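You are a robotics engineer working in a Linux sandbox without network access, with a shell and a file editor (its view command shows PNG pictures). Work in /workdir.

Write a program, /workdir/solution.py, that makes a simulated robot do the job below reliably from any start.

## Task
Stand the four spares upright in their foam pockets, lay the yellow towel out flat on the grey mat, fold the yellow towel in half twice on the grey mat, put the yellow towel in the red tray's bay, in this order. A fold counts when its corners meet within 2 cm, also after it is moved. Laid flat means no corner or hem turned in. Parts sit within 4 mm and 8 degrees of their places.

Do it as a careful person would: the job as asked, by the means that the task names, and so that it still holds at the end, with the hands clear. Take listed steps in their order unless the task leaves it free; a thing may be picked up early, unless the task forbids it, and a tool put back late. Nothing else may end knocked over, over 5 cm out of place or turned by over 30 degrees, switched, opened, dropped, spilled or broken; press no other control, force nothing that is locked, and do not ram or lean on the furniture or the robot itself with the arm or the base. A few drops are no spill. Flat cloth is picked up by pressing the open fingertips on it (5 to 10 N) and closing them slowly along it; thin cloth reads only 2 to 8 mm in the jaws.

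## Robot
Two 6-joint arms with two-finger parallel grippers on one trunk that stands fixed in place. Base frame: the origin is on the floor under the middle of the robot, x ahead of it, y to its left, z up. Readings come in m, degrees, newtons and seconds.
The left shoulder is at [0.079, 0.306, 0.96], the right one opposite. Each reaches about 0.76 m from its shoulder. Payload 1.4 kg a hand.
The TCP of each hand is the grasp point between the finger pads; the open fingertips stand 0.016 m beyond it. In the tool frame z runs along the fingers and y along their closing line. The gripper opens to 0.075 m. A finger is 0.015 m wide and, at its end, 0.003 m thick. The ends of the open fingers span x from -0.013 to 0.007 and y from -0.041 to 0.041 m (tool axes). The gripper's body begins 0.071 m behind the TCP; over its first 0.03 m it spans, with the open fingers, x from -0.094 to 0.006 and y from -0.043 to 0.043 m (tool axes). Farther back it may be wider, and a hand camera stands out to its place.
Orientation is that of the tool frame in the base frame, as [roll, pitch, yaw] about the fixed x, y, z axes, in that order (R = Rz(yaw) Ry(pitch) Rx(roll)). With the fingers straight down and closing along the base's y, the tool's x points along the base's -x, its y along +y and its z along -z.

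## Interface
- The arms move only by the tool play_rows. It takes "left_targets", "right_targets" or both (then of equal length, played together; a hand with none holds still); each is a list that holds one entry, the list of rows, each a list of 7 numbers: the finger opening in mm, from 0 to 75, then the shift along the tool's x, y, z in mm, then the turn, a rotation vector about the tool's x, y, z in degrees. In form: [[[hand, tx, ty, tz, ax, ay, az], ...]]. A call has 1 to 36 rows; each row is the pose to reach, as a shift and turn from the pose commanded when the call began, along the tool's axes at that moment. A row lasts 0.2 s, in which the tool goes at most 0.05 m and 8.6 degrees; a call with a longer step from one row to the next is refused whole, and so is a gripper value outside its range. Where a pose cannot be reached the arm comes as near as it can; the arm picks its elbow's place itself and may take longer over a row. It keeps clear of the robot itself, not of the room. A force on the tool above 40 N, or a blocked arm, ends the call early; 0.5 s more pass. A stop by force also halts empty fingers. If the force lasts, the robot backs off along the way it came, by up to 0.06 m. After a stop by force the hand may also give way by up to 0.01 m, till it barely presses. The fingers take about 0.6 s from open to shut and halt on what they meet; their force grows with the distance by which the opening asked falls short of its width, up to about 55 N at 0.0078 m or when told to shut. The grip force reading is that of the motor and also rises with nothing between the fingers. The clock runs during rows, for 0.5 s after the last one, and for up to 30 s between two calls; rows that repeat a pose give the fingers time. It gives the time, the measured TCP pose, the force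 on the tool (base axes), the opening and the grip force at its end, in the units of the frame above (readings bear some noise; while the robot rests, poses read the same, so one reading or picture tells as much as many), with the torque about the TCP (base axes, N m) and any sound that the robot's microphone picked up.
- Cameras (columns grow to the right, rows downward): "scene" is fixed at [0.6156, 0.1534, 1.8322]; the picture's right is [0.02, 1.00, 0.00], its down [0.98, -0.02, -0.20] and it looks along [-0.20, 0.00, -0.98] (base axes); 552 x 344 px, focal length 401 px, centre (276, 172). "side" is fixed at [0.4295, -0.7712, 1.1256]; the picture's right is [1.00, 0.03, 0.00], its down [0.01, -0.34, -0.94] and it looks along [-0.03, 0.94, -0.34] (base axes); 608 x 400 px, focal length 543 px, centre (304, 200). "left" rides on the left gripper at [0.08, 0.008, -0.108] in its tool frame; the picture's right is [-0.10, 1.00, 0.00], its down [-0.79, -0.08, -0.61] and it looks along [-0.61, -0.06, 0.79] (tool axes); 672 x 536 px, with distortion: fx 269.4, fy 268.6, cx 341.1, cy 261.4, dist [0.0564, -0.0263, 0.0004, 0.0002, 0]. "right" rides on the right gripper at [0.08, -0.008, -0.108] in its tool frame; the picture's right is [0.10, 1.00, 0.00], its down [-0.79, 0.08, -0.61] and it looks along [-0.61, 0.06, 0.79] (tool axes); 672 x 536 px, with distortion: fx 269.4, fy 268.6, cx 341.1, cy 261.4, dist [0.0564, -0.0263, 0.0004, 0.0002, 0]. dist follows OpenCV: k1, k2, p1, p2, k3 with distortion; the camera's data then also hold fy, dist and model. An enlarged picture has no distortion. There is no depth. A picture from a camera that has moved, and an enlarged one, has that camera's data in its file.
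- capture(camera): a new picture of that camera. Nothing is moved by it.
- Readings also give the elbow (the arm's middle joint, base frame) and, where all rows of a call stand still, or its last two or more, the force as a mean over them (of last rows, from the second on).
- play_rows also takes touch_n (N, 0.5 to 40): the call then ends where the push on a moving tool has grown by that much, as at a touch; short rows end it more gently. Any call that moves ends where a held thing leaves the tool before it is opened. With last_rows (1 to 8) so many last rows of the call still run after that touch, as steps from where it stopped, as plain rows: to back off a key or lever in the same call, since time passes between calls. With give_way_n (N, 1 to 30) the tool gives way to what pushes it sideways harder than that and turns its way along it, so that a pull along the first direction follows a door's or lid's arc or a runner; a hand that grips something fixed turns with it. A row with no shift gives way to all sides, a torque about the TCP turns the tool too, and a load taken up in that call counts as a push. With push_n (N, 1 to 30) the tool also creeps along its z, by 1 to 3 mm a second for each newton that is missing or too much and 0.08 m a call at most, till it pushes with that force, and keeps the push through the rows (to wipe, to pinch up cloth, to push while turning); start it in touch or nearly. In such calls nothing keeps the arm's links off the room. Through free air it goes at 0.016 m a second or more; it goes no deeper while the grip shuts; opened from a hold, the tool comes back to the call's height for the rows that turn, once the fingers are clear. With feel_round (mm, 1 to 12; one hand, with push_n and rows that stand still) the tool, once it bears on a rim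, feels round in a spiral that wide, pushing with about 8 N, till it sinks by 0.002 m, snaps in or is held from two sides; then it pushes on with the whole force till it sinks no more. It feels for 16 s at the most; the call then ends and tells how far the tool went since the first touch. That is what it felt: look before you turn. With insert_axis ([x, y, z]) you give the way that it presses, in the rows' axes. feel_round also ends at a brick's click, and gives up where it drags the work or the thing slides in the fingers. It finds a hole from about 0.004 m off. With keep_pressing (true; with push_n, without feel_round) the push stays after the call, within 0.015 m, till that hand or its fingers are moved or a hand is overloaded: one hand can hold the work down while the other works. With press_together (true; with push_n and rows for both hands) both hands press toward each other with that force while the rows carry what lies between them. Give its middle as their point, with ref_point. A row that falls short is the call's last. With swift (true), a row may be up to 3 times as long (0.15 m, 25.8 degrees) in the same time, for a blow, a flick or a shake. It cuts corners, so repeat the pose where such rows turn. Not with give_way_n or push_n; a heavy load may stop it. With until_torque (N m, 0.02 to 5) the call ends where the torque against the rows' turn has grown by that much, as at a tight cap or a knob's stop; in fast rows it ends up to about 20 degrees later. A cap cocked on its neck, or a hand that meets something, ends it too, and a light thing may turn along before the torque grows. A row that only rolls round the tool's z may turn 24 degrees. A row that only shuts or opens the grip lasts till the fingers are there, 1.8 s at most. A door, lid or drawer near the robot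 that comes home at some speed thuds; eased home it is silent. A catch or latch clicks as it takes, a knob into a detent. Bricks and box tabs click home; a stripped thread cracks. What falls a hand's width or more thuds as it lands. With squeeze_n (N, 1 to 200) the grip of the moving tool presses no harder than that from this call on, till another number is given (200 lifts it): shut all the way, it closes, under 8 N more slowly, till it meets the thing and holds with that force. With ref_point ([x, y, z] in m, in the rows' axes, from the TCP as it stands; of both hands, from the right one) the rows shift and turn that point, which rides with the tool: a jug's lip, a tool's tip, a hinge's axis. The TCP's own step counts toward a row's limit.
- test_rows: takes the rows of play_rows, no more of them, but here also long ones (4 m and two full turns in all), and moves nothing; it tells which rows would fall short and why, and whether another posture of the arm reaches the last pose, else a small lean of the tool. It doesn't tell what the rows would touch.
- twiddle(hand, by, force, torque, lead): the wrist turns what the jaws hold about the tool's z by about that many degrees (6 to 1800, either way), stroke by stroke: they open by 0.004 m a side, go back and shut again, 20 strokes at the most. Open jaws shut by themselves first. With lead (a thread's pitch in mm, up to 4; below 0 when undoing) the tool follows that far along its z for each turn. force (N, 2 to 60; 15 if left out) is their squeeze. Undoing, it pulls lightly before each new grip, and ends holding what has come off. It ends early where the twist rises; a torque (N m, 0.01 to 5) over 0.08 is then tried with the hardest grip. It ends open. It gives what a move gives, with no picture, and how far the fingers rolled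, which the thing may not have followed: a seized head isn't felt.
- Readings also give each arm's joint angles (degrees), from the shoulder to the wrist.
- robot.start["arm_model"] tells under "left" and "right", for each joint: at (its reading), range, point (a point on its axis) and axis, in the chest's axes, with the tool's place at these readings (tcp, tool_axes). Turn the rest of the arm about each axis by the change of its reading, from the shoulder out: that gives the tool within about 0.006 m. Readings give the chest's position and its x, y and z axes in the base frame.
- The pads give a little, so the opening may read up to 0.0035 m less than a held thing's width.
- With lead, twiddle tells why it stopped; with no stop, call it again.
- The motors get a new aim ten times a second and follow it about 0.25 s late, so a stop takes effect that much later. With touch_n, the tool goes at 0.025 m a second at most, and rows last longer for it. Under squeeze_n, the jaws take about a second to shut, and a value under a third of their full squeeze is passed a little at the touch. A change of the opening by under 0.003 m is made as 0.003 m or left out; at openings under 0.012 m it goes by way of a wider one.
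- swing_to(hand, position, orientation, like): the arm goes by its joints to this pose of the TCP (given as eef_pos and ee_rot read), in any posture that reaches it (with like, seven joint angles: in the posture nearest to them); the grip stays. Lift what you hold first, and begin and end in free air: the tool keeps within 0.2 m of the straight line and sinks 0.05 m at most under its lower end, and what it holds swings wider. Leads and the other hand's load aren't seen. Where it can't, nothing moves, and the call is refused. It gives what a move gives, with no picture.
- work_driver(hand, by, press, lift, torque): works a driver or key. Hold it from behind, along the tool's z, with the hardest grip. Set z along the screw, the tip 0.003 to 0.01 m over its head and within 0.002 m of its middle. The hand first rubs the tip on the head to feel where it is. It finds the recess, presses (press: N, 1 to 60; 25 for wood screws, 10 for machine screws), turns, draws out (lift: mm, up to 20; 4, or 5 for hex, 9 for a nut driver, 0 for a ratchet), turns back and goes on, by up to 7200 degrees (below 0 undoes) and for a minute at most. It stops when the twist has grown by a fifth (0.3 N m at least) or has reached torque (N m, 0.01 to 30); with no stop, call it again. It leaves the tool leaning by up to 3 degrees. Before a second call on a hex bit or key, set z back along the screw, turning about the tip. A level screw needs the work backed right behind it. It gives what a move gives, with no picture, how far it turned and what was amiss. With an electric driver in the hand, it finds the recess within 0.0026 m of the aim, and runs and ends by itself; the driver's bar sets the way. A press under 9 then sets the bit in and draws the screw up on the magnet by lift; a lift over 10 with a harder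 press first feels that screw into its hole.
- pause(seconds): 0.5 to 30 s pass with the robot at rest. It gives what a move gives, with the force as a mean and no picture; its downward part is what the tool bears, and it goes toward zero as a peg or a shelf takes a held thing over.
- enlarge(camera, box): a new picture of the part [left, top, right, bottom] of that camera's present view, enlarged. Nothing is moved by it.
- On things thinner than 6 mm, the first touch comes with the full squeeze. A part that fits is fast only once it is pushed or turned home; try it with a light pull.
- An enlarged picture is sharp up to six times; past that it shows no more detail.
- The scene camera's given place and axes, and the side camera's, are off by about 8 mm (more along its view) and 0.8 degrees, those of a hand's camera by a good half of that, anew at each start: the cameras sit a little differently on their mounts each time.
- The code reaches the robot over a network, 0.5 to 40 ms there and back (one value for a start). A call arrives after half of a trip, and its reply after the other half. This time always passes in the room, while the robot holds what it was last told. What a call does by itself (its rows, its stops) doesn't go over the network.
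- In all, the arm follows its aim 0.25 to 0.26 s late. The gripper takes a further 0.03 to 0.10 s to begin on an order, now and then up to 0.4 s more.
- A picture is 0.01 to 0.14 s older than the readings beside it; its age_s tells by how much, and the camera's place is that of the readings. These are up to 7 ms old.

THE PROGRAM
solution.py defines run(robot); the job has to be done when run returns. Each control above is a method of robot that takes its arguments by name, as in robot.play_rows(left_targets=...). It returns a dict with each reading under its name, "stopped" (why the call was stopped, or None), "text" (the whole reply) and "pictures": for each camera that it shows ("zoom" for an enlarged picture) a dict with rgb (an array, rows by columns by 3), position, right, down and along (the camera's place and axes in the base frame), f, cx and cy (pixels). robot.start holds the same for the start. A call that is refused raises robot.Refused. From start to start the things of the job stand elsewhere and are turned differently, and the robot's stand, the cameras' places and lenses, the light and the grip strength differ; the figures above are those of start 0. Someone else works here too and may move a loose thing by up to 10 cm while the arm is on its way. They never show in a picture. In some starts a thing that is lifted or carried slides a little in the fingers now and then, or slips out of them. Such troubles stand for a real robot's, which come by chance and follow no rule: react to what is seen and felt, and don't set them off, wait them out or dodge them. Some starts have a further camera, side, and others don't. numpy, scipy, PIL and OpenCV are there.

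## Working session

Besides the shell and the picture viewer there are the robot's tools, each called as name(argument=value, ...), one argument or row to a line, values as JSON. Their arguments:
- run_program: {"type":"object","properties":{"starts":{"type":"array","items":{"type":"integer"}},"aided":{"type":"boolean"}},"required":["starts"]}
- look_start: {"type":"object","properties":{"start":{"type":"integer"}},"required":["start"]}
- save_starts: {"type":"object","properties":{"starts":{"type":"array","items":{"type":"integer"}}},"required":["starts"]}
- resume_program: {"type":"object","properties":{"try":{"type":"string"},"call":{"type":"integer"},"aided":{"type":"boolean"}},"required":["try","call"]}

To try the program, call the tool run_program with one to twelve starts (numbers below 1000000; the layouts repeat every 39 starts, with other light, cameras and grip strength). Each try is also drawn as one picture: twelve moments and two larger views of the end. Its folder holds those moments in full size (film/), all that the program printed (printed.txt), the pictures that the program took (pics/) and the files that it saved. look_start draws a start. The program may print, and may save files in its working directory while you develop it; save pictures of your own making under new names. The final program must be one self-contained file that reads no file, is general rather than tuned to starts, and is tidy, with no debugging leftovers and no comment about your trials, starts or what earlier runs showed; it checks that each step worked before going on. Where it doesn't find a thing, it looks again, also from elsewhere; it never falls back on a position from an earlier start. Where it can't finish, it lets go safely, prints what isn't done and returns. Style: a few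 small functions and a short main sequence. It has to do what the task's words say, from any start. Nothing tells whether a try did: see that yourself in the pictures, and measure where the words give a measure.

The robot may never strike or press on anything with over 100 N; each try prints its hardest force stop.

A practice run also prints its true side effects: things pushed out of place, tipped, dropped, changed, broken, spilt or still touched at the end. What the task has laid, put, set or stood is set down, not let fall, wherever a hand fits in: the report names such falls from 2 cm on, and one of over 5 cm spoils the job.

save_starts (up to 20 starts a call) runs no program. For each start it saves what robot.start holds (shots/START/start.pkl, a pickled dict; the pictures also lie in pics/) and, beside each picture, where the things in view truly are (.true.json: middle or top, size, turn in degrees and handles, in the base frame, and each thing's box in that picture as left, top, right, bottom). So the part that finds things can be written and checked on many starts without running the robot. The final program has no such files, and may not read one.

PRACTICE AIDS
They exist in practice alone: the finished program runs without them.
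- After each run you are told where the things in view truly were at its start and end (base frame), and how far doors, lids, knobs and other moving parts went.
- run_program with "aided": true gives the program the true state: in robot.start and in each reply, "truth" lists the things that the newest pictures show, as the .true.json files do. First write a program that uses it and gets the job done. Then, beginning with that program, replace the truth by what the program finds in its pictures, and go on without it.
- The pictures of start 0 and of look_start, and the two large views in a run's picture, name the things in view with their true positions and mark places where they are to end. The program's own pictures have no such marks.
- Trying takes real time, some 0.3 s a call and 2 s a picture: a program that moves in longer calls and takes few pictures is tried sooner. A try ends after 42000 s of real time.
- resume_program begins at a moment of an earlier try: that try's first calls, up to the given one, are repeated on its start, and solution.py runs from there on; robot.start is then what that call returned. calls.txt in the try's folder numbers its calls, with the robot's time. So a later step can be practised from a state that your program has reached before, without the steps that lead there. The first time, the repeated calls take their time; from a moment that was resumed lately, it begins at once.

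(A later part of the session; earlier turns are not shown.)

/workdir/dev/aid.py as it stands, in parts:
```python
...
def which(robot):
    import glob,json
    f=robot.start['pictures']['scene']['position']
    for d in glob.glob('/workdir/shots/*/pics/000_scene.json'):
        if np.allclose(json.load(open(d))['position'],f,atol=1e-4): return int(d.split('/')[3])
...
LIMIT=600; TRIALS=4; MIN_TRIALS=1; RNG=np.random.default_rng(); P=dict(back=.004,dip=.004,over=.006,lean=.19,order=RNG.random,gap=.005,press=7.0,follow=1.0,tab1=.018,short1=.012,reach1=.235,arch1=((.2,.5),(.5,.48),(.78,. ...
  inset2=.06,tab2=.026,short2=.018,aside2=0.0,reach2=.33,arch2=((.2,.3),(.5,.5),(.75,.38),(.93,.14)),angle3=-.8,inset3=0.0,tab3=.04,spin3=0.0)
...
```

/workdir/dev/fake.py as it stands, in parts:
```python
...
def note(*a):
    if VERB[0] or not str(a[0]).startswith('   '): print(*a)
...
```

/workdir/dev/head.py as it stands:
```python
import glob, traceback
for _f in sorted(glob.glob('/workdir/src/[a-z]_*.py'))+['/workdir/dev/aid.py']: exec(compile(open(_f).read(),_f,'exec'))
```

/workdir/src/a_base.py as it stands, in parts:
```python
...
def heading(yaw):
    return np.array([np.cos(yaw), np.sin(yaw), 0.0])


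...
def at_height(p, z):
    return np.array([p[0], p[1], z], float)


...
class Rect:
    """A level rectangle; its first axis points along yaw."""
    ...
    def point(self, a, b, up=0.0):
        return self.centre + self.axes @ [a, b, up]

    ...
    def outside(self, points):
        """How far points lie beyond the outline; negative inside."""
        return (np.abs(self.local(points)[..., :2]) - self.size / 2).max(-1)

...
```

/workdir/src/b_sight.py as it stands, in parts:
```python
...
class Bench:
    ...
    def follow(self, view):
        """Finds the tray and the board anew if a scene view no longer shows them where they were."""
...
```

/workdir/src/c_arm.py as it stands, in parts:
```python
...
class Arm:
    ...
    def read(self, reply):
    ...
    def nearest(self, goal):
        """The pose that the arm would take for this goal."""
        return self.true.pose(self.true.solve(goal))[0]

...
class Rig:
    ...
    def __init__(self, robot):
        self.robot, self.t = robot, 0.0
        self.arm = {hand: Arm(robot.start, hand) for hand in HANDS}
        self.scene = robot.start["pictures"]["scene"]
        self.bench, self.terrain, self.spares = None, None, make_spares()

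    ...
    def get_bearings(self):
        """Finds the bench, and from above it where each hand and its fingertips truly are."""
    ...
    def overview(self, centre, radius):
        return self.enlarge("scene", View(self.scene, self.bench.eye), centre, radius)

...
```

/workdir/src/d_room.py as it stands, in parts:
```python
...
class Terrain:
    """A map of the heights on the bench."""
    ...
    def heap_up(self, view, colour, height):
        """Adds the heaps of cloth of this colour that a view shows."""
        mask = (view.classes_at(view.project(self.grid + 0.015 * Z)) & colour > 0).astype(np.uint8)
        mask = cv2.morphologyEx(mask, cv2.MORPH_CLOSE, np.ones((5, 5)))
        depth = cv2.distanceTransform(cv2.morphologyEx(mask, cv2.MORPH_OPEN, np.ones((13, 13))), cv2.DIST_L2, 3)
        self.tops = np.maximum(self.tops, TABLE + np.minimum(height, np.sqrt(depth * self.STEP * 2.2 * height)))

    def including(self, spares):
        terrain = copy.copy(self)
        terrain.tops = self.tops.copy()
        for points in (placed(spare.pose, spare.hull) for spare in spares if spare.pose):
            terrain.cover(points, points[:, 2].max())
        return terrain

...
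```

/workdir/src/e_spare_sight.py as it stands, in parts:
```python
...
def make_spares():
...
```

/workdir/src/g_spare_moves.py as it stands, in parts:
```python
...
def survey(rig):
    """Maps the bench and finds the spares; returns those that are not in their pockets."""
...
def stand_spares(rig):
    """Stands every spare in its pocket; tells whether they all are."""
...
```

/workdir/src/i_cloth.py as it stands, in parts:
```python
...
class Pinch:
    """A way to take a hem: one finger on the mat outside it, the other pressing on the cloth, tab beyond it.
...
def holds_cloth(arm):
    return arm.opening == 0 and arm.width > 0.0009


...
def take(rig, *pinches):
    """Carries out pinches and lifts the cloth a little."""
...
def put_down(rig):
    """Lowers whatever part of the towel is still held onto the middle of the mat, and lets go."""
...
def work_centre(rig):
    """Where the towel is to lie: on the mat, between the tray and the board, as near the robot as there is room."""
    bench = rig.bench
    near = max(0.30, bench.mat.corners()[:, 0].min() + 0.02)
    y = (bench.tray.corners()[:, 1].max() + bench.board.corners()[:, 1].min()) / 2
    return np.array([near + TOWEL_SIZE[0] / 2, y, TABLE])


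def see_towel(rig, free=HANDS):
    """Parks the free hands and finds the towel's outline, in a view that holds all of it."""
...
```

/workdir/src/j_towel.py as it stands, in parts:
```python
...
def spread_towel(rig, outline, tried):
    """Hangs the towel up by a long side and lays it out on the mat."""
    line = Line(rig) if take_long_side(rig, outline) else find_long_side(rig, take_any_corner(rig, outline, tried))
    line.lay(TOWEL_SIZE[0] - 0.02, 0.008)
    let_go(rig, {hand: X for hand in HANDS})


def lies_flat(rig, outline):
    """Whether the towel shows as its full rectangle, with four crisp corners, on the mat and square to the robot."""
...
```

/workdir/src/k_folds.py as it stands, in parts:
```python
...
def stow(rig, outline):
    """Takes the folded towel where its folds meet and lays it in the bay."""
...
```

```bash
cd /workdir; cat src/j_towel.py src/k_folds.py; cat dev/aid.py; cat dev/t5.py; cat dev/lg.sh dev/fl.sh dev/ctx.sh
```

```text
# ---------------------------------------------------------------- spreading the towel

DIAGONAL = norm(TOWEL_SIZE)


def take_any_corner(rig, outline, tried):
    """Takes the crisp corner that juts out most and has not been tried; returns the hand."""
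    for corner in sorted(outline.corners()[:8], key=lambda c: c.flaw + 20 * outline.bulk(c.point)):
        if all(norm(corner.point - point) > 0.02 for point in tried):
            pinch = min((corner_pinch(rig, hand, corner) for hand in HANDS), key=lambda way: way.cost)
            if pinch.cost < np.inf:
                tried.append(corner.point)
                take(rig, pinch)
                tried.clear()
                return pinch.hand
    tried.clear()
    raise Trouble("no corner of the towel can be reached")


def take_second_corner(rig, holder, choose, outline=None):
    """While one hand holds the towel, the other takes the corner that choose finds; tells whether it did."""
    for _ in range(2):
        corner = choose(outline or see_towel(rig, [OTHER[holder]]))
        pinch, outline = corner and corner_pinch(rig, OTHER[holder], corner), None
        if not pinch or pinch.cost == np.inf:
            break
        try:
            take(rig, pinch)
            return True
        except Trouble as trouble:
            note("TROUBLE", trouble)  #dbg
            check_hold(rig, [holder])
    note("TROUBLE no second corner")  #dbg
    return False


def take_lowest_corner(rig, holder):
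    """Hangs the towel from one hand, trails its lowest corner on the mat, and takes that with the other."""
    arm, way = rig.arm[holder], unit([0.22, 0.26 * SIDE[holder], 0])
    start = work_centre(rig) - 0.09 * X - 0.14 * SIDE[holder] * Y
    start[1] += SIDE[holder] * max(0.0, norm((start - arm.base)[:2]) - 0.62) * 1.2
    R = hand_down(way * SIDE[holder])

    def lowest(outline):
        return min(outline.corners(), key=lambda corner: corner.point @ way + 0.015 * min(corner.flaw, 4))

    rig.park([OTHER[holder]])
    for length in (DIAGONAL, 0.37):
        rise = [(at_height(arm.pose[0], max(arm.pose[0][2], TABLE + 0.15)), arm.aim[1]),
                (at_height(work_centre(rig), TABLE + 0.35), R), (start + (length + 0.015) * Z, R)]
        carry(rig, {holder: rise}, step=0.04)
        trail = ((0.08, 0.04), (0.2, 0.13), (0.36, 0.31))
        carry(rig, {holder: [(start + ahead * way + (length - down) * Z, R) for ahead, down in trail]})
        outline = see_towel(rig, [])
        note("trail", round(length, 2), round((arm.pose[0] - lowest(outline).point) @ way, 3), round(lowest(outline).flaw, 1))  #dbg
        if (arm.pose[0] - lowest(outline).point) @ way > 0.24:
            break
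    return take_second_corner(rig, holder, lowest, outline)


def long_hem(outline, end):
    """The corner whose long hem runs to this end of the towel's diagonal, with that hem's exposure."""
    found = []
    for corner in outline.corners():
        line = at_height(end - corner.point, 0)
        edge = max(corner.edges, key=lambda e: e @ line)
        if corner.flaw < 3.5 and 0.26 < norm(line) < 0.41 and edge @ unit(line) > 0.86 and line[0] > 0.07:
            found.append((outline.exposure(corner, edge), corner))
    note("hems", end, [(round(float(s), 2), c.point[:2].round(3).tolist()) for s, c in found])  #dbg
    return max(found, key=first, default=(0.7, None))


def take_upper_flap(rig, line):
    """Lays down the towel that hangs by its diagonal, and changes one grip for the corner of the upper flap.

    Returns the hand that kept its grip, and whether the other has the corner."""
    line.lay(0.2, 0.055, lean=0.35)
    outline = see_towel(rig, [])
    holder = max(HANDS, key=lambda hand: long_hem(outline, rig.arm[hand].pose[0])[0])
    rig.grip([OTHER[holder]], 0.03)
    return holder, take_second_corner(rig, holder, lambda seen: long_hem(seen, rig.arm[holder].pose[0])[1])


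def take_long_side(rig, outline):
    """Takes both ends of a long side if the towel lies nearly open; tells whether it did."""
    corners, pairs = outline.corners() if outline.area > 0.65 * np.prod(TOWEL_SIZE) else [], []
    for a, b in itertools.permutations(corners, 2):
        line = a.point - b.point
        if line[1] > 0.15 and -0.07 < norm(line) - TOWEL_SIZE[1] < 0.02:
            along = {"left": max(a.edges, key=lambda e: -e @ line), "right": max(b.edges, key=lambda e: e @ line)}
            if min(-along["left"] @ unit(line), along["right"] @ unit(line)) > 0.88:
                pinches = [hem_pinch(rig, hand, corner, along[hand], camera=-along[hand])
                           for hand, corner in zip(HANDS, (a, b))]
                pairs.append((a.flaw + b.flaw + 3 * sum(pinch.cost for pinch in pinches), pinches))
    cost, pinches = min(pairs, key=first, default=(np.inf, None))
    if cost < 12:
        take(rig, *pinches)
    return cost < 12


class Line:
    """The towel hanging from both hands, pulled taut between them."""

    def __init__(self, rig):
        self.rig, self.centre = rig, work_centre(rig) - TOWEL_SIZE[0] / 2 * X
        line = rig.arm["left"].pose[0] - rig.arm["right"].pose[0]
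        square = turn(Z * (np.pi / 2 - bearing(line)))
        closings = {hand: unit(at_height(square @ rig.arm[hand].aim[1][:, 1], 0)) for hand in HANDS}
        self.turns = {hand: hand_down(c[0] * X if abs(c[0]) > 0.42 else c) for hand, c in closings.items()}
        self.span, top = max(0.22, norm(line) - 0.02), TOWEL_SIZE[0] + 0.02
        rising = {hand: (at_height(arm.pose[0], max(arm.pose[0][2], TABLE + 0.12)), arm.aim[1])
                  for hand, arm in rig.arm.items()}
        carry(rig, {hand: [rising[hand], self.pose(hand, -0.02, top)] for hand in HANDS})
        while self.span < DIAGONAL and self.gap() > self.span - 0.011:
            self.span += 0.022
            carry(rig, {hand: self.pose(hand, -0.02, top) for hand in HANDS})
        note("stretch", round(self.span, 3), round(self.gap(), 3), [np.degrees(bearing(R[:, 1])).round() for R in self.turns.values()])  #dbg
        self.span = self.gap() - 0.003

    def gap(self):
        return norm(self.rig.arm["left"].pose[0] - self.rig.arm["right"].pose[0])

    def pose(self, hand, ahead, height, lean=0.0):
        place = self.centre + [ahead, SIDE[hand] * self.span / 2, height]
        return place, turn(-SIDE[hand] * lean * X) @ self.turns[hand]

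    def lay(self, depth, end_height, lean=0.0):
        """Draws the hands away from the robot and down, so that cloth of this depth settles behind them."""
        way = [(-0.05, depth + 0.02), (0.01, depth - 0.015), (0.55 * depth, 0.48 * depth),
               (depth - 0.02, 0.022 + end_height, lean), (depth, end_height, lean)]
        carry(self.rig, {hand: [self.pose(hand, *point) for point in way] for hand in HANDS})


def find_long_side(rig, holder):
    """From a hold anywhere on the towel, works on until the hands hold a long side; returns its line."""
    misses = 0
    for _ in range(6):
        taken = take_lowest_corner(rig, holder)
        line = taken and Line(rig)
        if taken and line.span > 0.39:
            holder, taken = take_upper_flap(rig, line)
            line = taken and Line(rig)
            if taken and 0.29 < line.span < 0.385:
                return line
        if not taken:
            misses += 1
            if misses == 2:
                break
        elif 0.325 < line.span < 0.385:
            return line
        else:
            rig.grip([holder], 0.03)
            holder = OTHER[holder]
    raise Trouble("no long side of the towel was found")


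def spread_towel(rig, outline, tried):
    """Hangs the towel up by a long side and lays it out on the mat."""
    line = Line(rig) if take_long_side(rig, outline) else find_long_side(rig, take_any_corner(rig, outline, tried))
    line.lay(TOWEL_SIZE[0] - 0.02, 0.008)
    let_go(rig, {hand: X for hand in HANDS})


def lies_flat(rig, outline):
    """Whether the towel shows as its full rectangle, with four crisp corners, on the mat and square to the robot."""
    box, corners = outline.box(), outline.corners()[:4]
    missing = max(min(norm(corner.point - point) for corner in corners) for point in box.corners())
    note("flat?", box.size, round(np.degrees(box.yaw), 1), round(outline.area / np.prod(TOWEL_SIZE), 3), round(missing, 4), [round(float(c.flaw), 1) for c in corners], rig.bench.mat.outside(outline.points).max().round(4), box.centre - work_centre(rig))  #dbg
    return (outline.area > 0.985 * np.prod(TOWEL_SIZE) and missing < 0.017 and corners[-1].flaw < 1.7
            and abs(box.yaw) < 0.14 and np.abs(box.size - TOWEL_SIZE - 0.006).max() < 0.014
            and rig.bench.mat.outside(outline.points).max() < 0.003)


# ---------------------------------------------------------------- folding and stowing

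def lay_over(rig, goals, across, layers):
    """Carries the held cloth across in an arch and lets go of it at the goals, which follow the hem beneath."""
    ways, tops = {}, {}
    for hand, (b, R, _) in goals.items():
        a = at_height(rig.arm[hand].pose[0], TABLE)
        a = b - max(P["reach%d" % layers], (b - a) @ across) * across
        arch = [(a + (b - a) * along + P["reach%d" % layers] * up * Z, R) for along, up in P["arch%d" % layers]]
        ways[hand] = [pose for pose in arch if (pose[0] - rig.arm[hand].pose[0]) @ across > 0]
    carry(rig, ways, step=0.025)
    glance(rig, "arched")  #dbg
    ends = {}
    for hand, (b, R, hem) in goals.items():
        seen = Outline(rig.look(hand), TABLE + layers * LAYER).points
        seen = seen[np.abs(np.cross(seen - b, across)[:, 2]) < 0.04]
        shift = (seen @ across).max(initial=-np.inf) - hem @ across
        note("   beneath", hand, round(shift * 1000, 1))  #dbg
        ends[hand] = b + (shift if abs(shift) < 0.025 else 0) * across + (0.005 + 2 * layers * LAYER) * Z, R
    carry(rig, ends, step=0.01)
    rig.settle(ends, 0.004, 1)
    if LOOKS: [rig.look(hand) for hand in ends]; glance(rig, "placed")  #dbg
    let_go(rig, {hand: across for hand in ends})


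def fold_away(rig, outline):
    """Lifts the near long side, draws the towel toward the robot, and lays that side on the far one."""
    ahead, left, _ = outline.box().axes.T
    near, far = ({hand: outline.tip(SIDE[hand] * left + sign * ahead) for hand in HANDS} for sign in (-1, 1))
    pinches = [Pinch(rig, hand, outline.nearest(near[hand] - INSET * SIDE[hand] * left), ahead, SIDE[hand] * left,
                     tab=P["tab1"], steady=True) for hand in HANDS]
    take(rig, *pinches)
    span = norm(rig.arm["left"].pose[0] - rig.arm["right"].pose[0])
    drawn = work_centre(rig) + [-TOWEL_SIZE[0] / 2 - 0.035, 0, 0.13]
    turns = {pinch.hand: hand_down(X * np.sign(pinch.closing[0])) for pinch in pinches}
    carry(rig, {hand: [(drawn + [out, SIDE[hand] * span / 2, 0], turns[hand]) for out in (0.07, 0)] for hand in HANDS},
          step=0.025)
    outline, goals = Outline(rig.overview(work_centre(rig) - 0.08 * X, 0.24)), {}
    glance(rig, "drawn")  #dbg
    ends = {hand: outline.tip(SIDE[hand] * Y + 1.5 * X) for hand in HANDS}
    if abs(norm(ends["left"] - ends["right"]) - TOWEL_SIZE[1] - 0.006) > 0.02:
        raise Trouble("the towel's far corners are not in view")
    left = unit(ends["left"] - ends["right"])
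    ahead, middle = np.cross(left, Z), at_height((ends["left"] + ends["right"]) / 2, TABLE)
    for hand in HANDS:
        goal = middle + SIDE[hand] * (span / 2 + 0.002) * left - P["short1"] * ahead
        goals[hand] = goal, turn(Z * bearing(ahead)) @ turns[hand], ends[hand]
        note("FOLD", hand, "start", rel(rig, near[hand]), "end", rel(rig, ends[hand]), "b", rel(rig, goal), "w", rig.arm[hand].width)  #dbg
    lay_over(rig, goals, ahead, 1)


def fold_across(rig, outline):
    """Folds the left end of the strip onto the right one."""
    ahead, left, _ = outline.box().axes.T
    start, end = outline.tip(ahead + left), outline.tip(ahead - left)
    pinch = Pinch(rig, "left", outline.nearest(start - P["inset2"] * ahead), -left, layers=2, tab=P["tab2"], steady=True)
    take(rig, pinch)
    hem = outline.nearest(end - P["inset2"] * ahead)
    goal = at_height(hem, TABLE) + P["short2"] * left + P["aside2"] * ahead
    note("FOLD left start", rel(rig, start), "end", rel(rig, end), "b", rel(rig, goal), "w", rig.arm["left"].width)  #dbg
    lay_over(rig, {"left": (goal, hand_down(pinch.closing), hem)}, -left, 2)


def stow(rig, outline):
    """Takes the folded towel where its folds meet and lays it in the bay."""
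    box, bay = outline.box(), rig.bench.bay
    inward = box.axes @ heading(P["angle3"])
    hem = outline.nearest(box.point(-box.size[0] / 2, box.size[1] / 2 - P["inset3"]))
    pinch = Pinch(rig, "right", hem, inward, None, 4, P["tab3"], steady=True)
    take(rig, pinch)
    note("STOW w", rig.arm["right"].width, {k: v for k, v in P.items() if k.endswith("3")})  #dbg
    held = pinch.hem + 0.6 * pinch.tab * inward
    way = unit(at_height(box.centre - held, 0))
    depth, R = (box.corners() - held) @ way, hand_down(pinch.closing)
    depth, spin = depth.max(), turn(Z * (bay.yaw - box.yaw + P["spin3"]))
    goal, back = bay.centre + spin @ at_height(held - box.centre, 0), spin @ way
    high = depth + 0.05
    lifting = [(held + depth * (ahead * way + up * Z), R) for ahead, up in ((0.3, 0.45), (0.65, 0.85))]
    carry(rig, {"right": lifting + [(held + 0.8 * depth * way + (high + 0.03) * Z, R)]}, step=0.025)
    carry(rig, {"right": (goal + 0.9 * depth * back + high * Z, spin @ R)}, step=0.025)
    if LOOKS: rig.look("right"); glance(rig, "hanging")  #dbg
    laying = ((0.9, 1.03), (0.55, 0.72), (0.1, 0.25))
    carry(rig, {"right": [(goal + depth * (ahead * back + up * Z), spin @ R) for ahead, up in laying]
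                + [(goal + 0.016 * Z, spin @ R)]}, step=0.02)
    if LOOKS: rig.look("right"); glance(rig, "placed")  #dbg
    let_go(rig, {"right": -spin @ inward})
LOOKS=True
def which(robot):
    import glob,json
    f=robot.start['pictures']['scene']['position']
    for d in glob.glob('/workdir/shots/*/pics/000_scene.json'):
        if np.allclose(json.load(open(d))['position'],f,atol=1e-4): return int(d.split('/')[3])
def to_bench(rig,P):
    M=np.array(rig.truth['grey mat']['top']); return rig.bench.mat.centre+(np.array(P)-M)@rig.bench.mat.axes.T
def report(rig,o):
    b=o.box(); s=f"box {(b.size*1000).round()} at {((b.centre-rig.bench.mat.centre)[:2]*1000).round()} yaw {np.degrees(b.yaw):.1f} area {o.area/np.prod(TOWEL_SIZE):.3f}"
    t=getattr(rig,'truth',{}).get('yellow towel')
    if t:
        C=to_bench(rig,t['own_corners']); s+=f" TRUE {np.round((C-rig.bench.mat.centre)*1000).astype(int).tolist()} open {t['lies_open']} d01,12,23,30,02,13={[round(1000*norm((C[i]-C[j])[:2])) for i,j in ((0,1),(1,2),(2,3),(3,0),(0,2),(1,3))]}"
    note('TOWEL',rig.kept,rig.t,s)
def rel(rig,p): return np.round((p-rig.bench.mat.centre)*1000).astype(int).tolist()
def glance(rig,tag):
    rig.call('enlarge',camera='scene',box=[0,0,*rig.scene['rgb'].shape[1::-1]])
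    t=getattr(rig,'truth',{}).get('yellow towel')
    if t: note('GLANCE',tag,rig.t,rel(rig,to_bench(rig,t['own_corners'])),{h:(rel(rig,a.pose[0]),a.width) for h,a in rig.arm.items() if a.opening==0})
def true_part(rig,name):
    t=rig.truth[name]; return to_bench(rig,t['centre']),t
LIMIT=600; TRIALS=4; MIN_TRIALS=1; RNG=np.random.default_rng(); P=dict(back=.004,dip=.004,over=.006,lean=.19,order=RNG.random,gap=.005,press=7.0,follow=1.0,tab1=.018,short1=.012,reach1=.235,arch1=((.2,.5),(.5,.48),(.78,.3),(.93,.15)),
  inset2=.06,tab2=.026,short2=.018,aside2=0.0,reach2=.33,arch2=((.2,.3),(.5,.5),(.75,.38),(.93,.14)),angle3=-.8,inset3=0.0,tab3=.04,spin3=0.0)
TN={'crimp box':'crimp box','flux jar':'flux jar','solder reel':'small solder reel','capacitor':'white run capacitor'}
def tell(rig,tag,spare=None):
    for s in [spare] if spare else rig.spares:
        t=getattr(rig,'truth',{}).get(TN[s.name]); line=f"{tag} {s.name} t={rig.t} "
        if s.pose: line+=f"at {s.pose[0].round(3)} tilt {np.degrees(tilt(s.pose[1][:,2])):.1f} seat {((s.pose[0]-s.seat(rig.bench.foam.pose)[0])*1000).round(1)} {s.is_seated(rig.bench.foam.pose)}"
        else: line+='NOT FOUND'
        if t and 'grey mat' in rig.truth:
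            c=to_bench(rig,t['centre']); line+=f" | true tilt {t['tilt']} foot {t['foot_top_z'][0]}"
            line+=f" err {((s.pose[0]+s.pose[1][:,2]*(.003 if s.name=='capacitor' else 0)-c)*1000).round(1)}" if s.pose else f" at {c}"
        note('SPARE',line)
def new_trial():
    if MIN_TRIALS>1: P.update(back=RNG.choice([.003,.005]),dip=RNG.choice([.003,.005]),over=RNG.choice([.004,.009]),lean=RNG.choice([.14,.22]))
def trial_report(move,foam,toe,way,before,n):
    s,a=move.spare,move.arm; off,R=compose(inverse(s.seat(foam)),s.pose); w=move.target[1]@unit(toe); t=getattr(move.rig,'truth',{}).get(TN[s.name],{})
    note('TRIAL',s.name.split()[-1],'ok' if s.is_seated(foam) else 'BAD',f"true {t.get('foot_top_z',[0])[0]} {t.get('tilt')} back {P['back']} dip {P['dip']} over {P['over']} lean {P['lean']} sq {s.squeeze} dirtool {np.degrees(bearing(a.pose[1].T@w)):.0f} dirout {np.degrees((bearing(w)-bearing(a.pose[0]-a.base)+np.pi)%(2*np.pi)-np.pi):.0f} n {n} dz {1000*(a.pose[0]-way[-1][0])[2]:.1f} off {(off*1000).round(1)} tilt {np.degrees(tilt(R[:,2])):.1f} yaw {np.degrees(np.arcsin(R[0,1])):.1f} slip {np.degrees(norm(angle_of(before[1].T@move.grasp[1])[:2])):.1f}")
def revive(robot,run,n):
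    """A rig for a resumed try, from the n-th kept view of that run."""
    k=pickle.load(open(glob.glob(f'/workdir/runs/{run}/v{n:03d}_*.pkl')[0],'rb')); now=robot.start; r=copy.copy(robot)
    class R:
        start=pickle.load(open(f"/workdir/shots/{run.split('start')[1]}/start.pkl",'rb'))
        def __getattr__(s,name): return getattr(robot,name)
    rig=Rig(R()); B=rig.bench=Bench.__new__(Bench); B.eye=k['bench']['eye']; rig.kept=n; rig.truth=k['truth']; rig.t=k['t']
    for name in ('mat','tray','board'): setattr(B,name,Rect(*k['bench'][name]))
    v=View(rig.scene,B.eye); B.grey=v.find_grey(B.mat.centre,0.42)
    for h,a in rig.arm.items():
        a.error=k['arms'][h]['error']; a.true=Chain(a.start,h,a.error[:12]); a.doubt=spread([.005]*6,[.002]*3,[.002]*3,[.0005]*3,[.002]*3)
    rig.call('pause',seconds=0.5)
    for h,a in rig.arm.items():
        p,Rm=a.command=raised(a.reading,0.005); a.opening=a.width
        rig.call('swing_to',hand=h,position=(p-FINGERTIP*Rm[:,2]).tolist(),like=a.angles,orientation=Rotation.from_matrix(Rm).as_euler('xyz',degrees=True).tolist()); a.aim=a.pose; a.q_seen=a.q
    rig.terrain=Terrain(B,rig.spares); return rig
exec(open('/workdir/dev/fake.py').read())
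RealOutline=Outline; SH=[None]
class V:
    def project(s,p): return p
    def holds(s,p,m): return np.array([True])
def Outline(view,height=0):
    P=SH[0]; P=np.array(P() if callable(P) else P); P=np.c_[P[:,:2],np.full(len(P),TABLE+LAYER)]; o=RealOutline.__new__(RealOutline); ring=np.vstack([P,P[:1]])
    a=np.cross(P,np.roll(P,-1,0))[:,2].sum()/2; ring=ring[::int(np.sign(a))]; o.area=abs(a); o.view=V(); o.bulk=lambda p:0
    way=np.r_[0,np.cumsum(np.linalg.norm(np.diff(ring,axis=0),axis=1))]; o.points=np.transpose([np.interp(np.arange(0,way[-1],0.002),way,c) for c in ring.T]); o.centre=o.points.mean(0); o.exposure=lambda c,e:np.random.rand(); return o
def glance(*a): pass
Pinch.check=lambda s,v:None
spans=[]
def kite():
    h=[h for h in HANDS if holds_cloth(rig.arm[h])][0]; sg=SIDE[h]; tip=rig.arm[h].pose[0][:2]-0.3*unit([0.22,0.26*sg])
    return tip+np.array([(0,0),(0,.1),(.1,.2),(.15,.15),(.1,0)])*[1,sg]
gap0=Line.gap
def gap(s):
    if not hasattr(s,'lim'): s.lim=spans.pop(0)
    return min(gap0(s),s.lim)
Line.gap=gap
tu=take_upper_flap
def take_upper_flap(rig,line):
    SH[0]=w+np.array([(.06,-.22),(.06,.22),(-.15,.07),(-.1,.0),(-.15,-.07)]); return tu(rig,line)
tl=take_lowest_corner
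def take_lowest_corner(rig,h):
    SH[0]=kite; return tl(rig,h)
def fa(rig,o):
    SH[0]=Rect(W-(.07,0,0),0.02,(.14,.378)).corners(); fold_away(rig,o)
for k in map(int,sys.argv[1:]):
    rig=fake_rig(k); rig.terrain=Terrain(rig.bench,rig.spares); M=rig.bench.mat.centre[:2]; W=work_centre(rig); w=W[:2]; print('=====',k,M,W)
    spans[:]=[0.23,0.46,0.35,0.35]
    try:
        for shape,f in ((M+np.array([(-.028,-.164),(-.02,-.09),(0.02,0),(0,.08),(-.1,.07),(-.12,0),(-.1,-.15)]),lambda r,o:spread_towel(r,o,[])),(Rect(W,0.2,(.275,.37)).corners(),lambda r,o:spread_towel(r,o,[])),(Rect(W,0.02,(.28,.378)).corners(),fa),(Rect(W+(-.06,0,0),0.02,(.14,.378)).corners(),fold_across),(Rect(W+(-.06,-.09,0),0.02,(.14,.19)).corners(),stow)):
            SH[0]=shape; f(rig,see_towel(rig))
    except Trouble as e: print('END',e)
    print('time',rig.t)
for d in "$@"; do echo "== $d"; grep -E "^(TOWEL|STOP|SHORT|TROUBLE|END|flat|stretch|STOWED)" runs/$d/log.txt | awk '/^TOWEL/{o=$0; sub(/.*open /,"",o); split(o,a," "); s=s" |"$2"@"int($3)":"a[1]; next} /^stretch/{s=s" span"$3; next} /^flat/{next} {s=s" <"substr($0,1,60)">"} END{print s}'; done
for d in "$@"; do echo "== $d"; awk '/^PARAMS/{p=1; print prev; print} /^TOWEL/{prev=$0} /^STOWED/{p=0} p&&/^(TOWEL|FOLD|GLANCE|TROUBLE)/{print}' runs/$d/log.txt | sed -E 's/np.float64//g; s/d01,12,23,30,02,13=/d=/; s/ at \[[^]]*\]//; s/ area [0-9.]+//; s/ open [0-9.]+//; s/, /,/g; s/ +/ /g' | cut -c1-190; done
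# usage: ctx.sh run pattern before after
sed -E 's/np.float64//g; s/, /,/g; s/ +/ /g; s/ dq=.*//' runs/$1/log.txt | grep -v -E "^ (look)" | grep -E -B$3 -A$4 "$2" | cut -c1-175
```

```bash
cd /workdir; python3 - <<'E'
s=open('src/k_folds.py').read()
old=s[s.index('def stow(rig, outline):'):s.index('    take(rig, pinch)\n    note("STOW w"')]
new='''def stow(rig, outline, bay=None):
    """Takes the folded towel by its hems and lays it in the bay."""
    box, bay = outline.box(), bay or rig.bench.bay
    inward = box.axes @ heading(P["angle3"])
    hem = outline.nearest(box.point(*box.size * P["at3"]))
    pinch = Pinch(rig, "right", hem, inward, None, 4, P["tab3"], steady=True)
'''
s=s.replace(old,new)
open('src/k_folds.py','w').write(s)
open('src/l_main.py','w').write('''

# ---------------------------------------------------------------- the job

STRIP, BUNDLE = (0.141, 0.381), (0.144, 0.194)


def is_folded(outline, size):
    """Whether the towel shows as a full rectangle of this size; a layer that lies askew makes it larger."""
    box = outline.box()
    excess = np.sort(box.size) - size
    note("folded?", (excess * 1000).round(1), round(outline.area / np.prod(box.size), 3))  #dbg
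    return excess.min() > -P["under"] and excess.max() < P["excess"] and outline.area > P["fill"] * np.prod(box.size)


def next_step(rig, outline, last):
    """The step that the towel needs as it lies after the last one, or None if it is done."""
    if last is stow and is_folded(outline, BUNDLE) and rig.bench.bay.outside(outline.points).max() < 0.004:
        return None
    if rig.bench.mat.outside(outline.points).max() < 0.003:
        if last in (fold_across, stow) and is_folded(outline, BUNDLE):
            return stow
        if last in (fold_away, fold_across) and is_folded(outline, STRIP):
            return fold_across
        if lies_flat(rig, outline):
            return fold_away
    return spread_towel


def map_for_cloth(rig):
    wide = rig.overview(rig.bench.mat.centre, 0.5)
    rig.bench.follow(wide)
    rig.terrain = Terrain(rig.bench, rig.spares).including(rig.spares)
    rig.terrain.heap_up(wide, NAVY, 0.14)


def put_towel_away(rig):
    """Spreads, folds and stows the towel, and starts over where a look shows that a step has failed."""
    step = None
    for _ in range(30):
        try:
            outline = see_towel(rig)
            map_for_cloth(rig)
            step = next_step(rig, outline, step)
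            if step is None:
                return True
            if rig.t > LIMIT or step.__name__ == P.get("until"): return outline  #dbg
            note("STEP", step.__name__, rig.t)  #dbg
            step(rig, outline)
        except Trouble as trouble:
            print("Trying again:", trouble)
            note("TROUBLE", rig.t, trouble)  #dbg
            put_down(rig)
    return False
''')
s=open('src/j_towel.py').read()
s=s.replace('def take_any_corner(rig, outline, tried):\n    """Takes the crisp corner that juts out most and has not been tried; returns the hand."""\n',
 'def take_any_corner(rig, outline):\n    """Takes the crisp corner that juts out most and has not just been missed; returns the hand."""\n    tried = rig.missed\n')
s=s.replace('def spread_towel(rig, outline, tried):','def spread_towel(rig, outline):').replace('take_any_corner(rig, outline, tried))','take_any_corner(rig, outline))')
s=s.replace('''with four crisp corners, on the mat and square to the robot''','''with four crisp corners and square to the robot''')
s=s.replace('''.max() < 0.014
            and rig.bench.mat.outside(outline.points).max() < 0.003)''','''.max() < 0.014)''')
open('src/j_towel.py','w').write(s)
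s=open('src/c_arm.py').read()
s=s.replace('self.bench, self.terrain, self.spares = None, None, make_spares()','self.bench, self.terrain, self.spares, self.missed = None, None, make_spares(), []')
open('src/c_arm.py','w').write(s)
s=open('dev/aid.py').read()
s=s.replace('angle3=-.8,inset3=0.0,tab3=.04,spin3=0.0)','angle3=np.pi,at3=(.5,-.25),tab3=.042,spin3=-np.pi/2,under=.012,excess=.022,fill=.86)')
open('dev/aid.py','w').write(s)
s=open('dev/t5.py').read()
s=s.replace('lambda r,o:spread_towel(r,o,[])','spread_towel')
open('dev/t5.py','w').write(s)
E
cat dev/fake.py; python3 dev/t5.py 14 0 17 2>&1 | tail -40; nproc
```

```text
exec(open('/workdir/dev/lib.py').read())
exec(open('/workdir/dev/aid.py').read()); LOOKS=False
VERB=[0]
def note(*a):
    if VERB[0] or not str(a[0]).startswith('   '): print(*a)
class Fake:
    def __init__(s,k):
        s.start=pickle.load(open(f'/workdir/shots/{k}/start.pkl','rb')); s.t=0; s.w={h:0.075 for h in HANDS}; s.rig=None; s.maxspan=1; s.pos={}
    def play_rows(s,**kw):
        r={'stopped':None}; n=0
        for h in HANDS:
            a=s.rig.arm[h]
            if h not in s.pos: s.pos[h]=[a.command,a.q.copy()]
            if h+'_targets' in kw:
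                rows=np.array(kw[h+'_targets'][0]); n=len(rows); assert n<=36
                d=np.diff(np.vstack([np.zeros(7),rows]),axis=0); assert np.linalg.norm(d[:,1:4],axis=1).max()<50.01 and np.linalg.norm(d[:,4:],axis=1).max()<8.7*1.6,'step'
                (p,R),q=s.pos[h]; tcp=p-FINGERTIP*R[:,2]; row=rows[-1]; R2=R@turn(np.radians(row[4:])); pose=(tcp+R@row[1:4]/1000+FINGERTIP*R2[:,2],R2)
                qq=q
                for row in rows:
                    R3=R@turn(np.radians(row[4:])); qc=a.stated.solve((tcp+R@row[1:4]/1000+FINGERTIP*R3[:,2],R3),qq,a.stated.range); qq=qc
                    q=np.clip(q,qc-a.sag-SLACK+BACKLASH,qc-a.sag+SLACK-BACKLASH)
                s.pos[h]=[pose,q]; s.w[h]=max(row[0]/1000,0.003)
            q=s.pos[h][1]; p,R=a.stated.pose(q)[0]; ang=np.zeros(7); ang[JOINTS]=np.degrees(q)
            r.update({h+'_eef_pos':p-FINGERTIP*R[:,2],h+'_ee_rot':Rotation.from_matrix(R).as_euler('xyz',degrees=True),h+'_joint angles':ang,h+'_grip_width':s.w[h],h+'_gripper_force':50,h+'_force':[0,0,0]})
        s.t+=0.2*n+0.5; r['t']=round(s.t,1); return r
def true_bench(k):
    T=truth(k); B=Bench.__new__(Bench); B.eye=None
    B.mat=Rect(T['grey mat']['top'],0,MAT_SIZE); B.tray=Rect(at_height(T['red call-out tray']['centre'],TRAY_RIM),0,TRAY_SIZE); B.board=Rect(at_height(T['narrow spares board']['centre'],BOARD_TOP),np.radians(T['narrow spares board']['yaw']+90),BOARD_SIZE)
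    return B,T
def fake_rig(k):
    f=Fake(k); rig=Rig(f); f.rig=rig; rig.bench,rig.T=true_bench(k); rig.look=lambda h:None; rig.overview=lambda *a:None; rig.kept=0; rig.t=0
    move=rig.move
    def mv(ways,*a,**kw):
        r=move(ways,*a,**kw)
        for h,w in ways.items():
            for g in (w if isinstance(w,list) else [w]):
                p,R=rig.arm[h].nearest(g)
                if norm(p-g[0])>0.003: print('  UNREACHED',h,g[0],round(norm(p-g[0]),3))
        return r
    rig.move=mv
    return rig
pinch left [-121, 192, 0] [ 0.02   -0.9998  0.    ] 0.0 True 0.026
FOLD left start [-61, 193, 3] end [-54, -185, 3] b [-114, -168, 0] w 0.003
TOWEL 0 218.2 box [140. 190.] at [-128.  -88.] yaw 1.1 area 0.261
pinch right [-57, -133, 0] [-0.9998 -0.02    0.    ] 0.56 True 0.042
STOW w 0.003 {'angle3': 3.141592653589793, 'at3': (0.5, -0.25), 'tab3': 0.042, 'spin3': -1.5707963267948966}
time 247.5
===== 17 [0.54  0.085] [0.4725 0.0859 0.735 ]
TOWEL 0 3.3 box [139. 240.] at [-46. -45.] yaw 5.7 area 0.242
pinch right [-28, -164, 0] [-0.5936  0.8048  0.    ] 0.14 False 0.03
TOWEL 0 24.7 box [126. 221.] at [-54.   0.] yaw 18.4 area 0.197
trail 0.46 0.3 0.0
pinch left [-119, 95, 0] [ 0.7071 -0.7071  0.    ] 0.0 False 0.03
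stretch 0.302 0.23 [np.float64(94.0), np.float64(88.0)]
TOWEL 0 66.8 box [126. 221.] at [-54.   1.] yaw -18.4 area 0.197
trail 0.46 0.3 0.0
pinch right [-119, -93, 0] [0.7071 0.7071 0.    ] 0.0 False 0.03
stretch 0.465 0.46 [np.float64(90.0), np.float64(85.0)]
TOWEL 0 92.5 box [210. 440.] at [-112.    1.] yaw -0.0 area 0.564
hems [0.535  0.3144 0.79  ] [(0.73, [0.323, 0.156]), (0.2, [0.323, 0.016])]
hems [ 0.535  -0.1426  0.79  ] [(0.25, [0.323, 0.156]), (0.96, [0.323, 0.016])]
TOWEL 0 97.3 box [210. 440.] at [-112.    1.] yaw -0.0 area 0.564
hems [ 0.535  -0.1426  0.79  ] [(0.37, [0.323, 0.156]), (0.12, [0.323, 0.016])]
pinch left [-217, 71, 0] [ 0.9864 -0.1644  0.    ] 0.0 False 0.03
stretch 0.365 0.35 [np.float64(0.0), np.float64(0.0)]
TOWEL 0 133.5 box [275. 370.] at [-68.   1.] yaw 11.5 area 1.000
pinch left [-236, 141, 0] [0.9801 0.1987 0.    ] 0.0 False 0.024
pinch right [-168, -194, 0] [0.9801 0.1987 0.    ] 0.0 False 0.024
stretch 0.373 0.35 [np.float64(0.0), np.float64(180.0)]
TOWEL 0 167.3 box [280. 378.] at [-68.   1.] yaw 1.1 area 1.040
pinch left [-211, 173, 0] [0.9998 0.02   0.    ] 0.0 True 0.018
pinch right [-204, -177, 0] [0.9998 0.02   0.    ] 0.0 True 0.018
FOLD left start [-211, 187, 3] end [-71, 191, 3] b [-83, 179, 0] w 0.003
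FOLD right start [-204, -191, 3] end [-64, -187, 3] b [-76, -175, 0] w 0.003
TOWEL 0 197.9 box [140. 378.] at [-128.    1.] yaw 1.1 area 0.520
pinch left [-121, 190, 0] [ 0.02   -0.9998  0.    ] 0.0 True 0.026
FOLD left start [-61, 191, 3] end [-54, -187, 3] b [-114, -170, 0] w 0.003
TOWEL 0 224.6 box [140. 190.] at [-128.  -89.] yaw 1.1 area 0.261
pinch right [-57, -135, 0] [-0.9998 -0.02    0.    ] 0.28 True 0.042
STOW w 0.003 {'angle3': 3.141592653589793, 'at3': (0.5, -0.25), 'tab3': 0.042, 'spin3': -1.5707963267948966}
time 251.7
2
```

```bash
cd /workdir; ls runs/013_start14 | head -30; sh dev/fl.sh 013_start14; grep -n "" runs/013_start14/calls.txt | sed -n '112,120p;145,149p;166,173p' | cut -c1-140
```

```text
calls.txt
film
film.png
log.txt
pics
printed.txt
solution.py
v001_left.pkl
v002_right.pkl
v003_left.pkl
v004_right.pkl
v005_left.pkl
v006_right.pkl
v007_zoom.pkl
v008_zoom.pkl
v009_zoom.pkl
v010_zoom.pkl
v011_zoom.pkl
v012_zoom.pkl
v013_left.pkl
v014_near.pkl
v015_right.pkl
v016_near.pkl
v017_left.pkl
v018_near.pkl
v019_right.pkl
v020_near.pkl
v021_left.pkl
v022_near.pkl
v023_left.pkl
== 013_start14
TOWEL 43 190.6 box [281. 380.] yaw 3.3 TRUE [[172,184,6],[-102,174,3],[-79,-202,3],[195,-186,6]] d=[274,376,275,371,460,466]
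PARAMS {'tab1': (0.014),'inset2': (0.06),'tab2': (0.026),'tab3': (0.028)}
GLANCE closed 205.7 [[159,187,5],[-107,175,3],[-83,-201,2],[189,-187,6]] {'left': ([-105,160,2],0.0022),'right': ([-82,-189,1],0.0085)}
GLANCE lifted 207.6 [[159,187,5],[-90,175,36],[-62,-199,31],[189,-187,6]] {'left': ([-83,160,35],0.0015),'right': ([-63,-186,32],0.0022)}
FOLD left start [-100,174,3] end [172,184,3] [158,188,3] a [-88,161,0] b [142,176,0] w 0.0015
FOLD right start [-78,-201,3] end [194,-185,3] [188,-186,3] a [-66,-187,0] b [170,-176,0] w 0.0022
GLANCE placed 214.1 [[164,189,5],[145,190,19],[176,-182,12],[195,-180,10]] {'left': ([144,173,13],0.0015),'right': ([174,-172,15],0.0022)}
TOWEL 56 229.2 box [144. 384.] yaw 6.1 TRUE [[159,190,6],[143,195,15],[187,-174,18],[197,-179,7]] d=[17,372,11,371,365,378]
GLANCE closed 240.2 [[160,199,6],[145,194,15],[188,-166,16],[197,-173,7]] {'left': ([102,182,10],0.0074)}
GLANCE lifted 242.0 [[155,194,23],[148,167,45],[188,-166,16],[197,-173,7]] {'left': ([103,163,38],0.0056)}
FOLD left start [158,191,3] end [197,-177,3] [196,-171,3] a [102,166,0] b [136,-154,0] w 0.0056
GLANCE placed 249.0 [[196,-148,18],[181,-160,33],[190,-169,11],[198,-175,6]] {'left': ([138,-154,21],0.0059)}
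TOWEL 64 257.6 box [152. 196.] yaw 4.6 TRUE [[194,-150,17],[184,-172,15],[188,-169,10],[197,-176,5]] d=[24,5,11,26,20,14]
GLANCE closed 271.9 [[188,-150,17],[176,-172,15],[181,-169,10],[190,-176,5]] {'right': ([65,-78,9],0.0089)}
GLANCE hanging 278.8 [[86,-410,66],[57,-398,64],[51,-373,46],[54,-360,16]] {'right': ([82,-328,180],0.0081)}
GLANCE placed 282.2 [[97,-408,26],[73,-423,20],[71,-423,10],[39,-369,7]] {'right': ([-31,-328,24],0.0081)}
TOWEL 71 294.6 box [153. 194.] yaw 1.8 TRUE [[96,-411,26],[73,-426,18],[70,-426,8],[40,-371,7]] d=[28,3,63,69,31,65]
112:112 181.2 s play_rows
113:113 183.5 s play_rows
114:114 189.2 s play_rows
115:115 190.6 s play_rows
116:116 190.6 s enlarge
117:117 190.7 s enlarge
118:118 196.4 s play_rows
119:119 198.5 s play_rows
120:120 198.5 s capture
145:145 229.2 s play_rows
146:146 229.2 s enlarge
147:147 229.3 s enlarge
148:148 233.3 s play_rows
149:149 233.3 s capture
166:166 250.0 s play_rows
167:167 252.2 s play_rows
168:168 257.6 s play_rows
169:169 257.6 s enlarge
170:170 257.6 s enlarge
171:171 264.0 s play_rows
172:172 264.1 s capture
173:173 265.4 s play_rows
```

```bash
cd /workdir; cat dev/head.py > solution.py; cat >> solution.py <<'E'
VAR={'D':dict(angle3=np.pi,at3=(.5,-.3),tab3=.042),'F':dict(angle3=np.pi,at3=(.5,-.05),tab3=.042),'B':dict(angle3=np.pi-.8,at3=(.5,-.5),tab3=.058),
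     'E':dict(angle3=np.pi/2,at3=(.15,-.5),tab3=.042),'A':dict(angle3=-.8,at3=(-.5,.5),tab3=.045)}
def towel_test(rig,order):
    global LIMIT
    LIMIT=520; P['until']='stow'
    o=put_towel_away(rig)
    if o in (True,False) or not is_folded(o,BUNDLE): return
    for i,v in enumerate(order):
        P.update(VAR[v]); note('VARIANT',v,rig.t); last=i==len(order)-1; b=o.box()
        P['spin3']=(-np.pi/2 if v in 'DFB' else 0) if last else 0
        try: stow(rig,o,None if last else Rect(at_height(work_centre(rig)+[-.06,-.07,0],TABLE),0,BAY_SIZE))
        except Trouble as e:
            note('TROUBLE',e)
            if holds_cloth(rig.arm['right']): return
        o=see_towel(rig)
        if not is_folded(o,BUNDLE) and o.area>0.34*np.prod(TOWEL_SIZE): return
def run(robot):
    global LIMIT,TRIALS,MIN_TRIALS
    k=which(robot); rig=Rig(robot)
    try:
        rig.get_bearings()
        T={6:'DFBD',9:'FDED',16:'BDFB',19:'DBEF',2:'FBD',7:'DF'}
        if k in T:
            survey(rig); towel_test(rig,T[k])
        else:
            LIMIT,TRIALS,MIN_TRIALS=430,6,4
            if k in (1,10):
                for s in rig.spares: s.squeeze=200
            stand_spares(rig)
    except Exception: note('END',traceback.format_exc())
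    note('END',rig.t)
E
```

```text
(no output)
```

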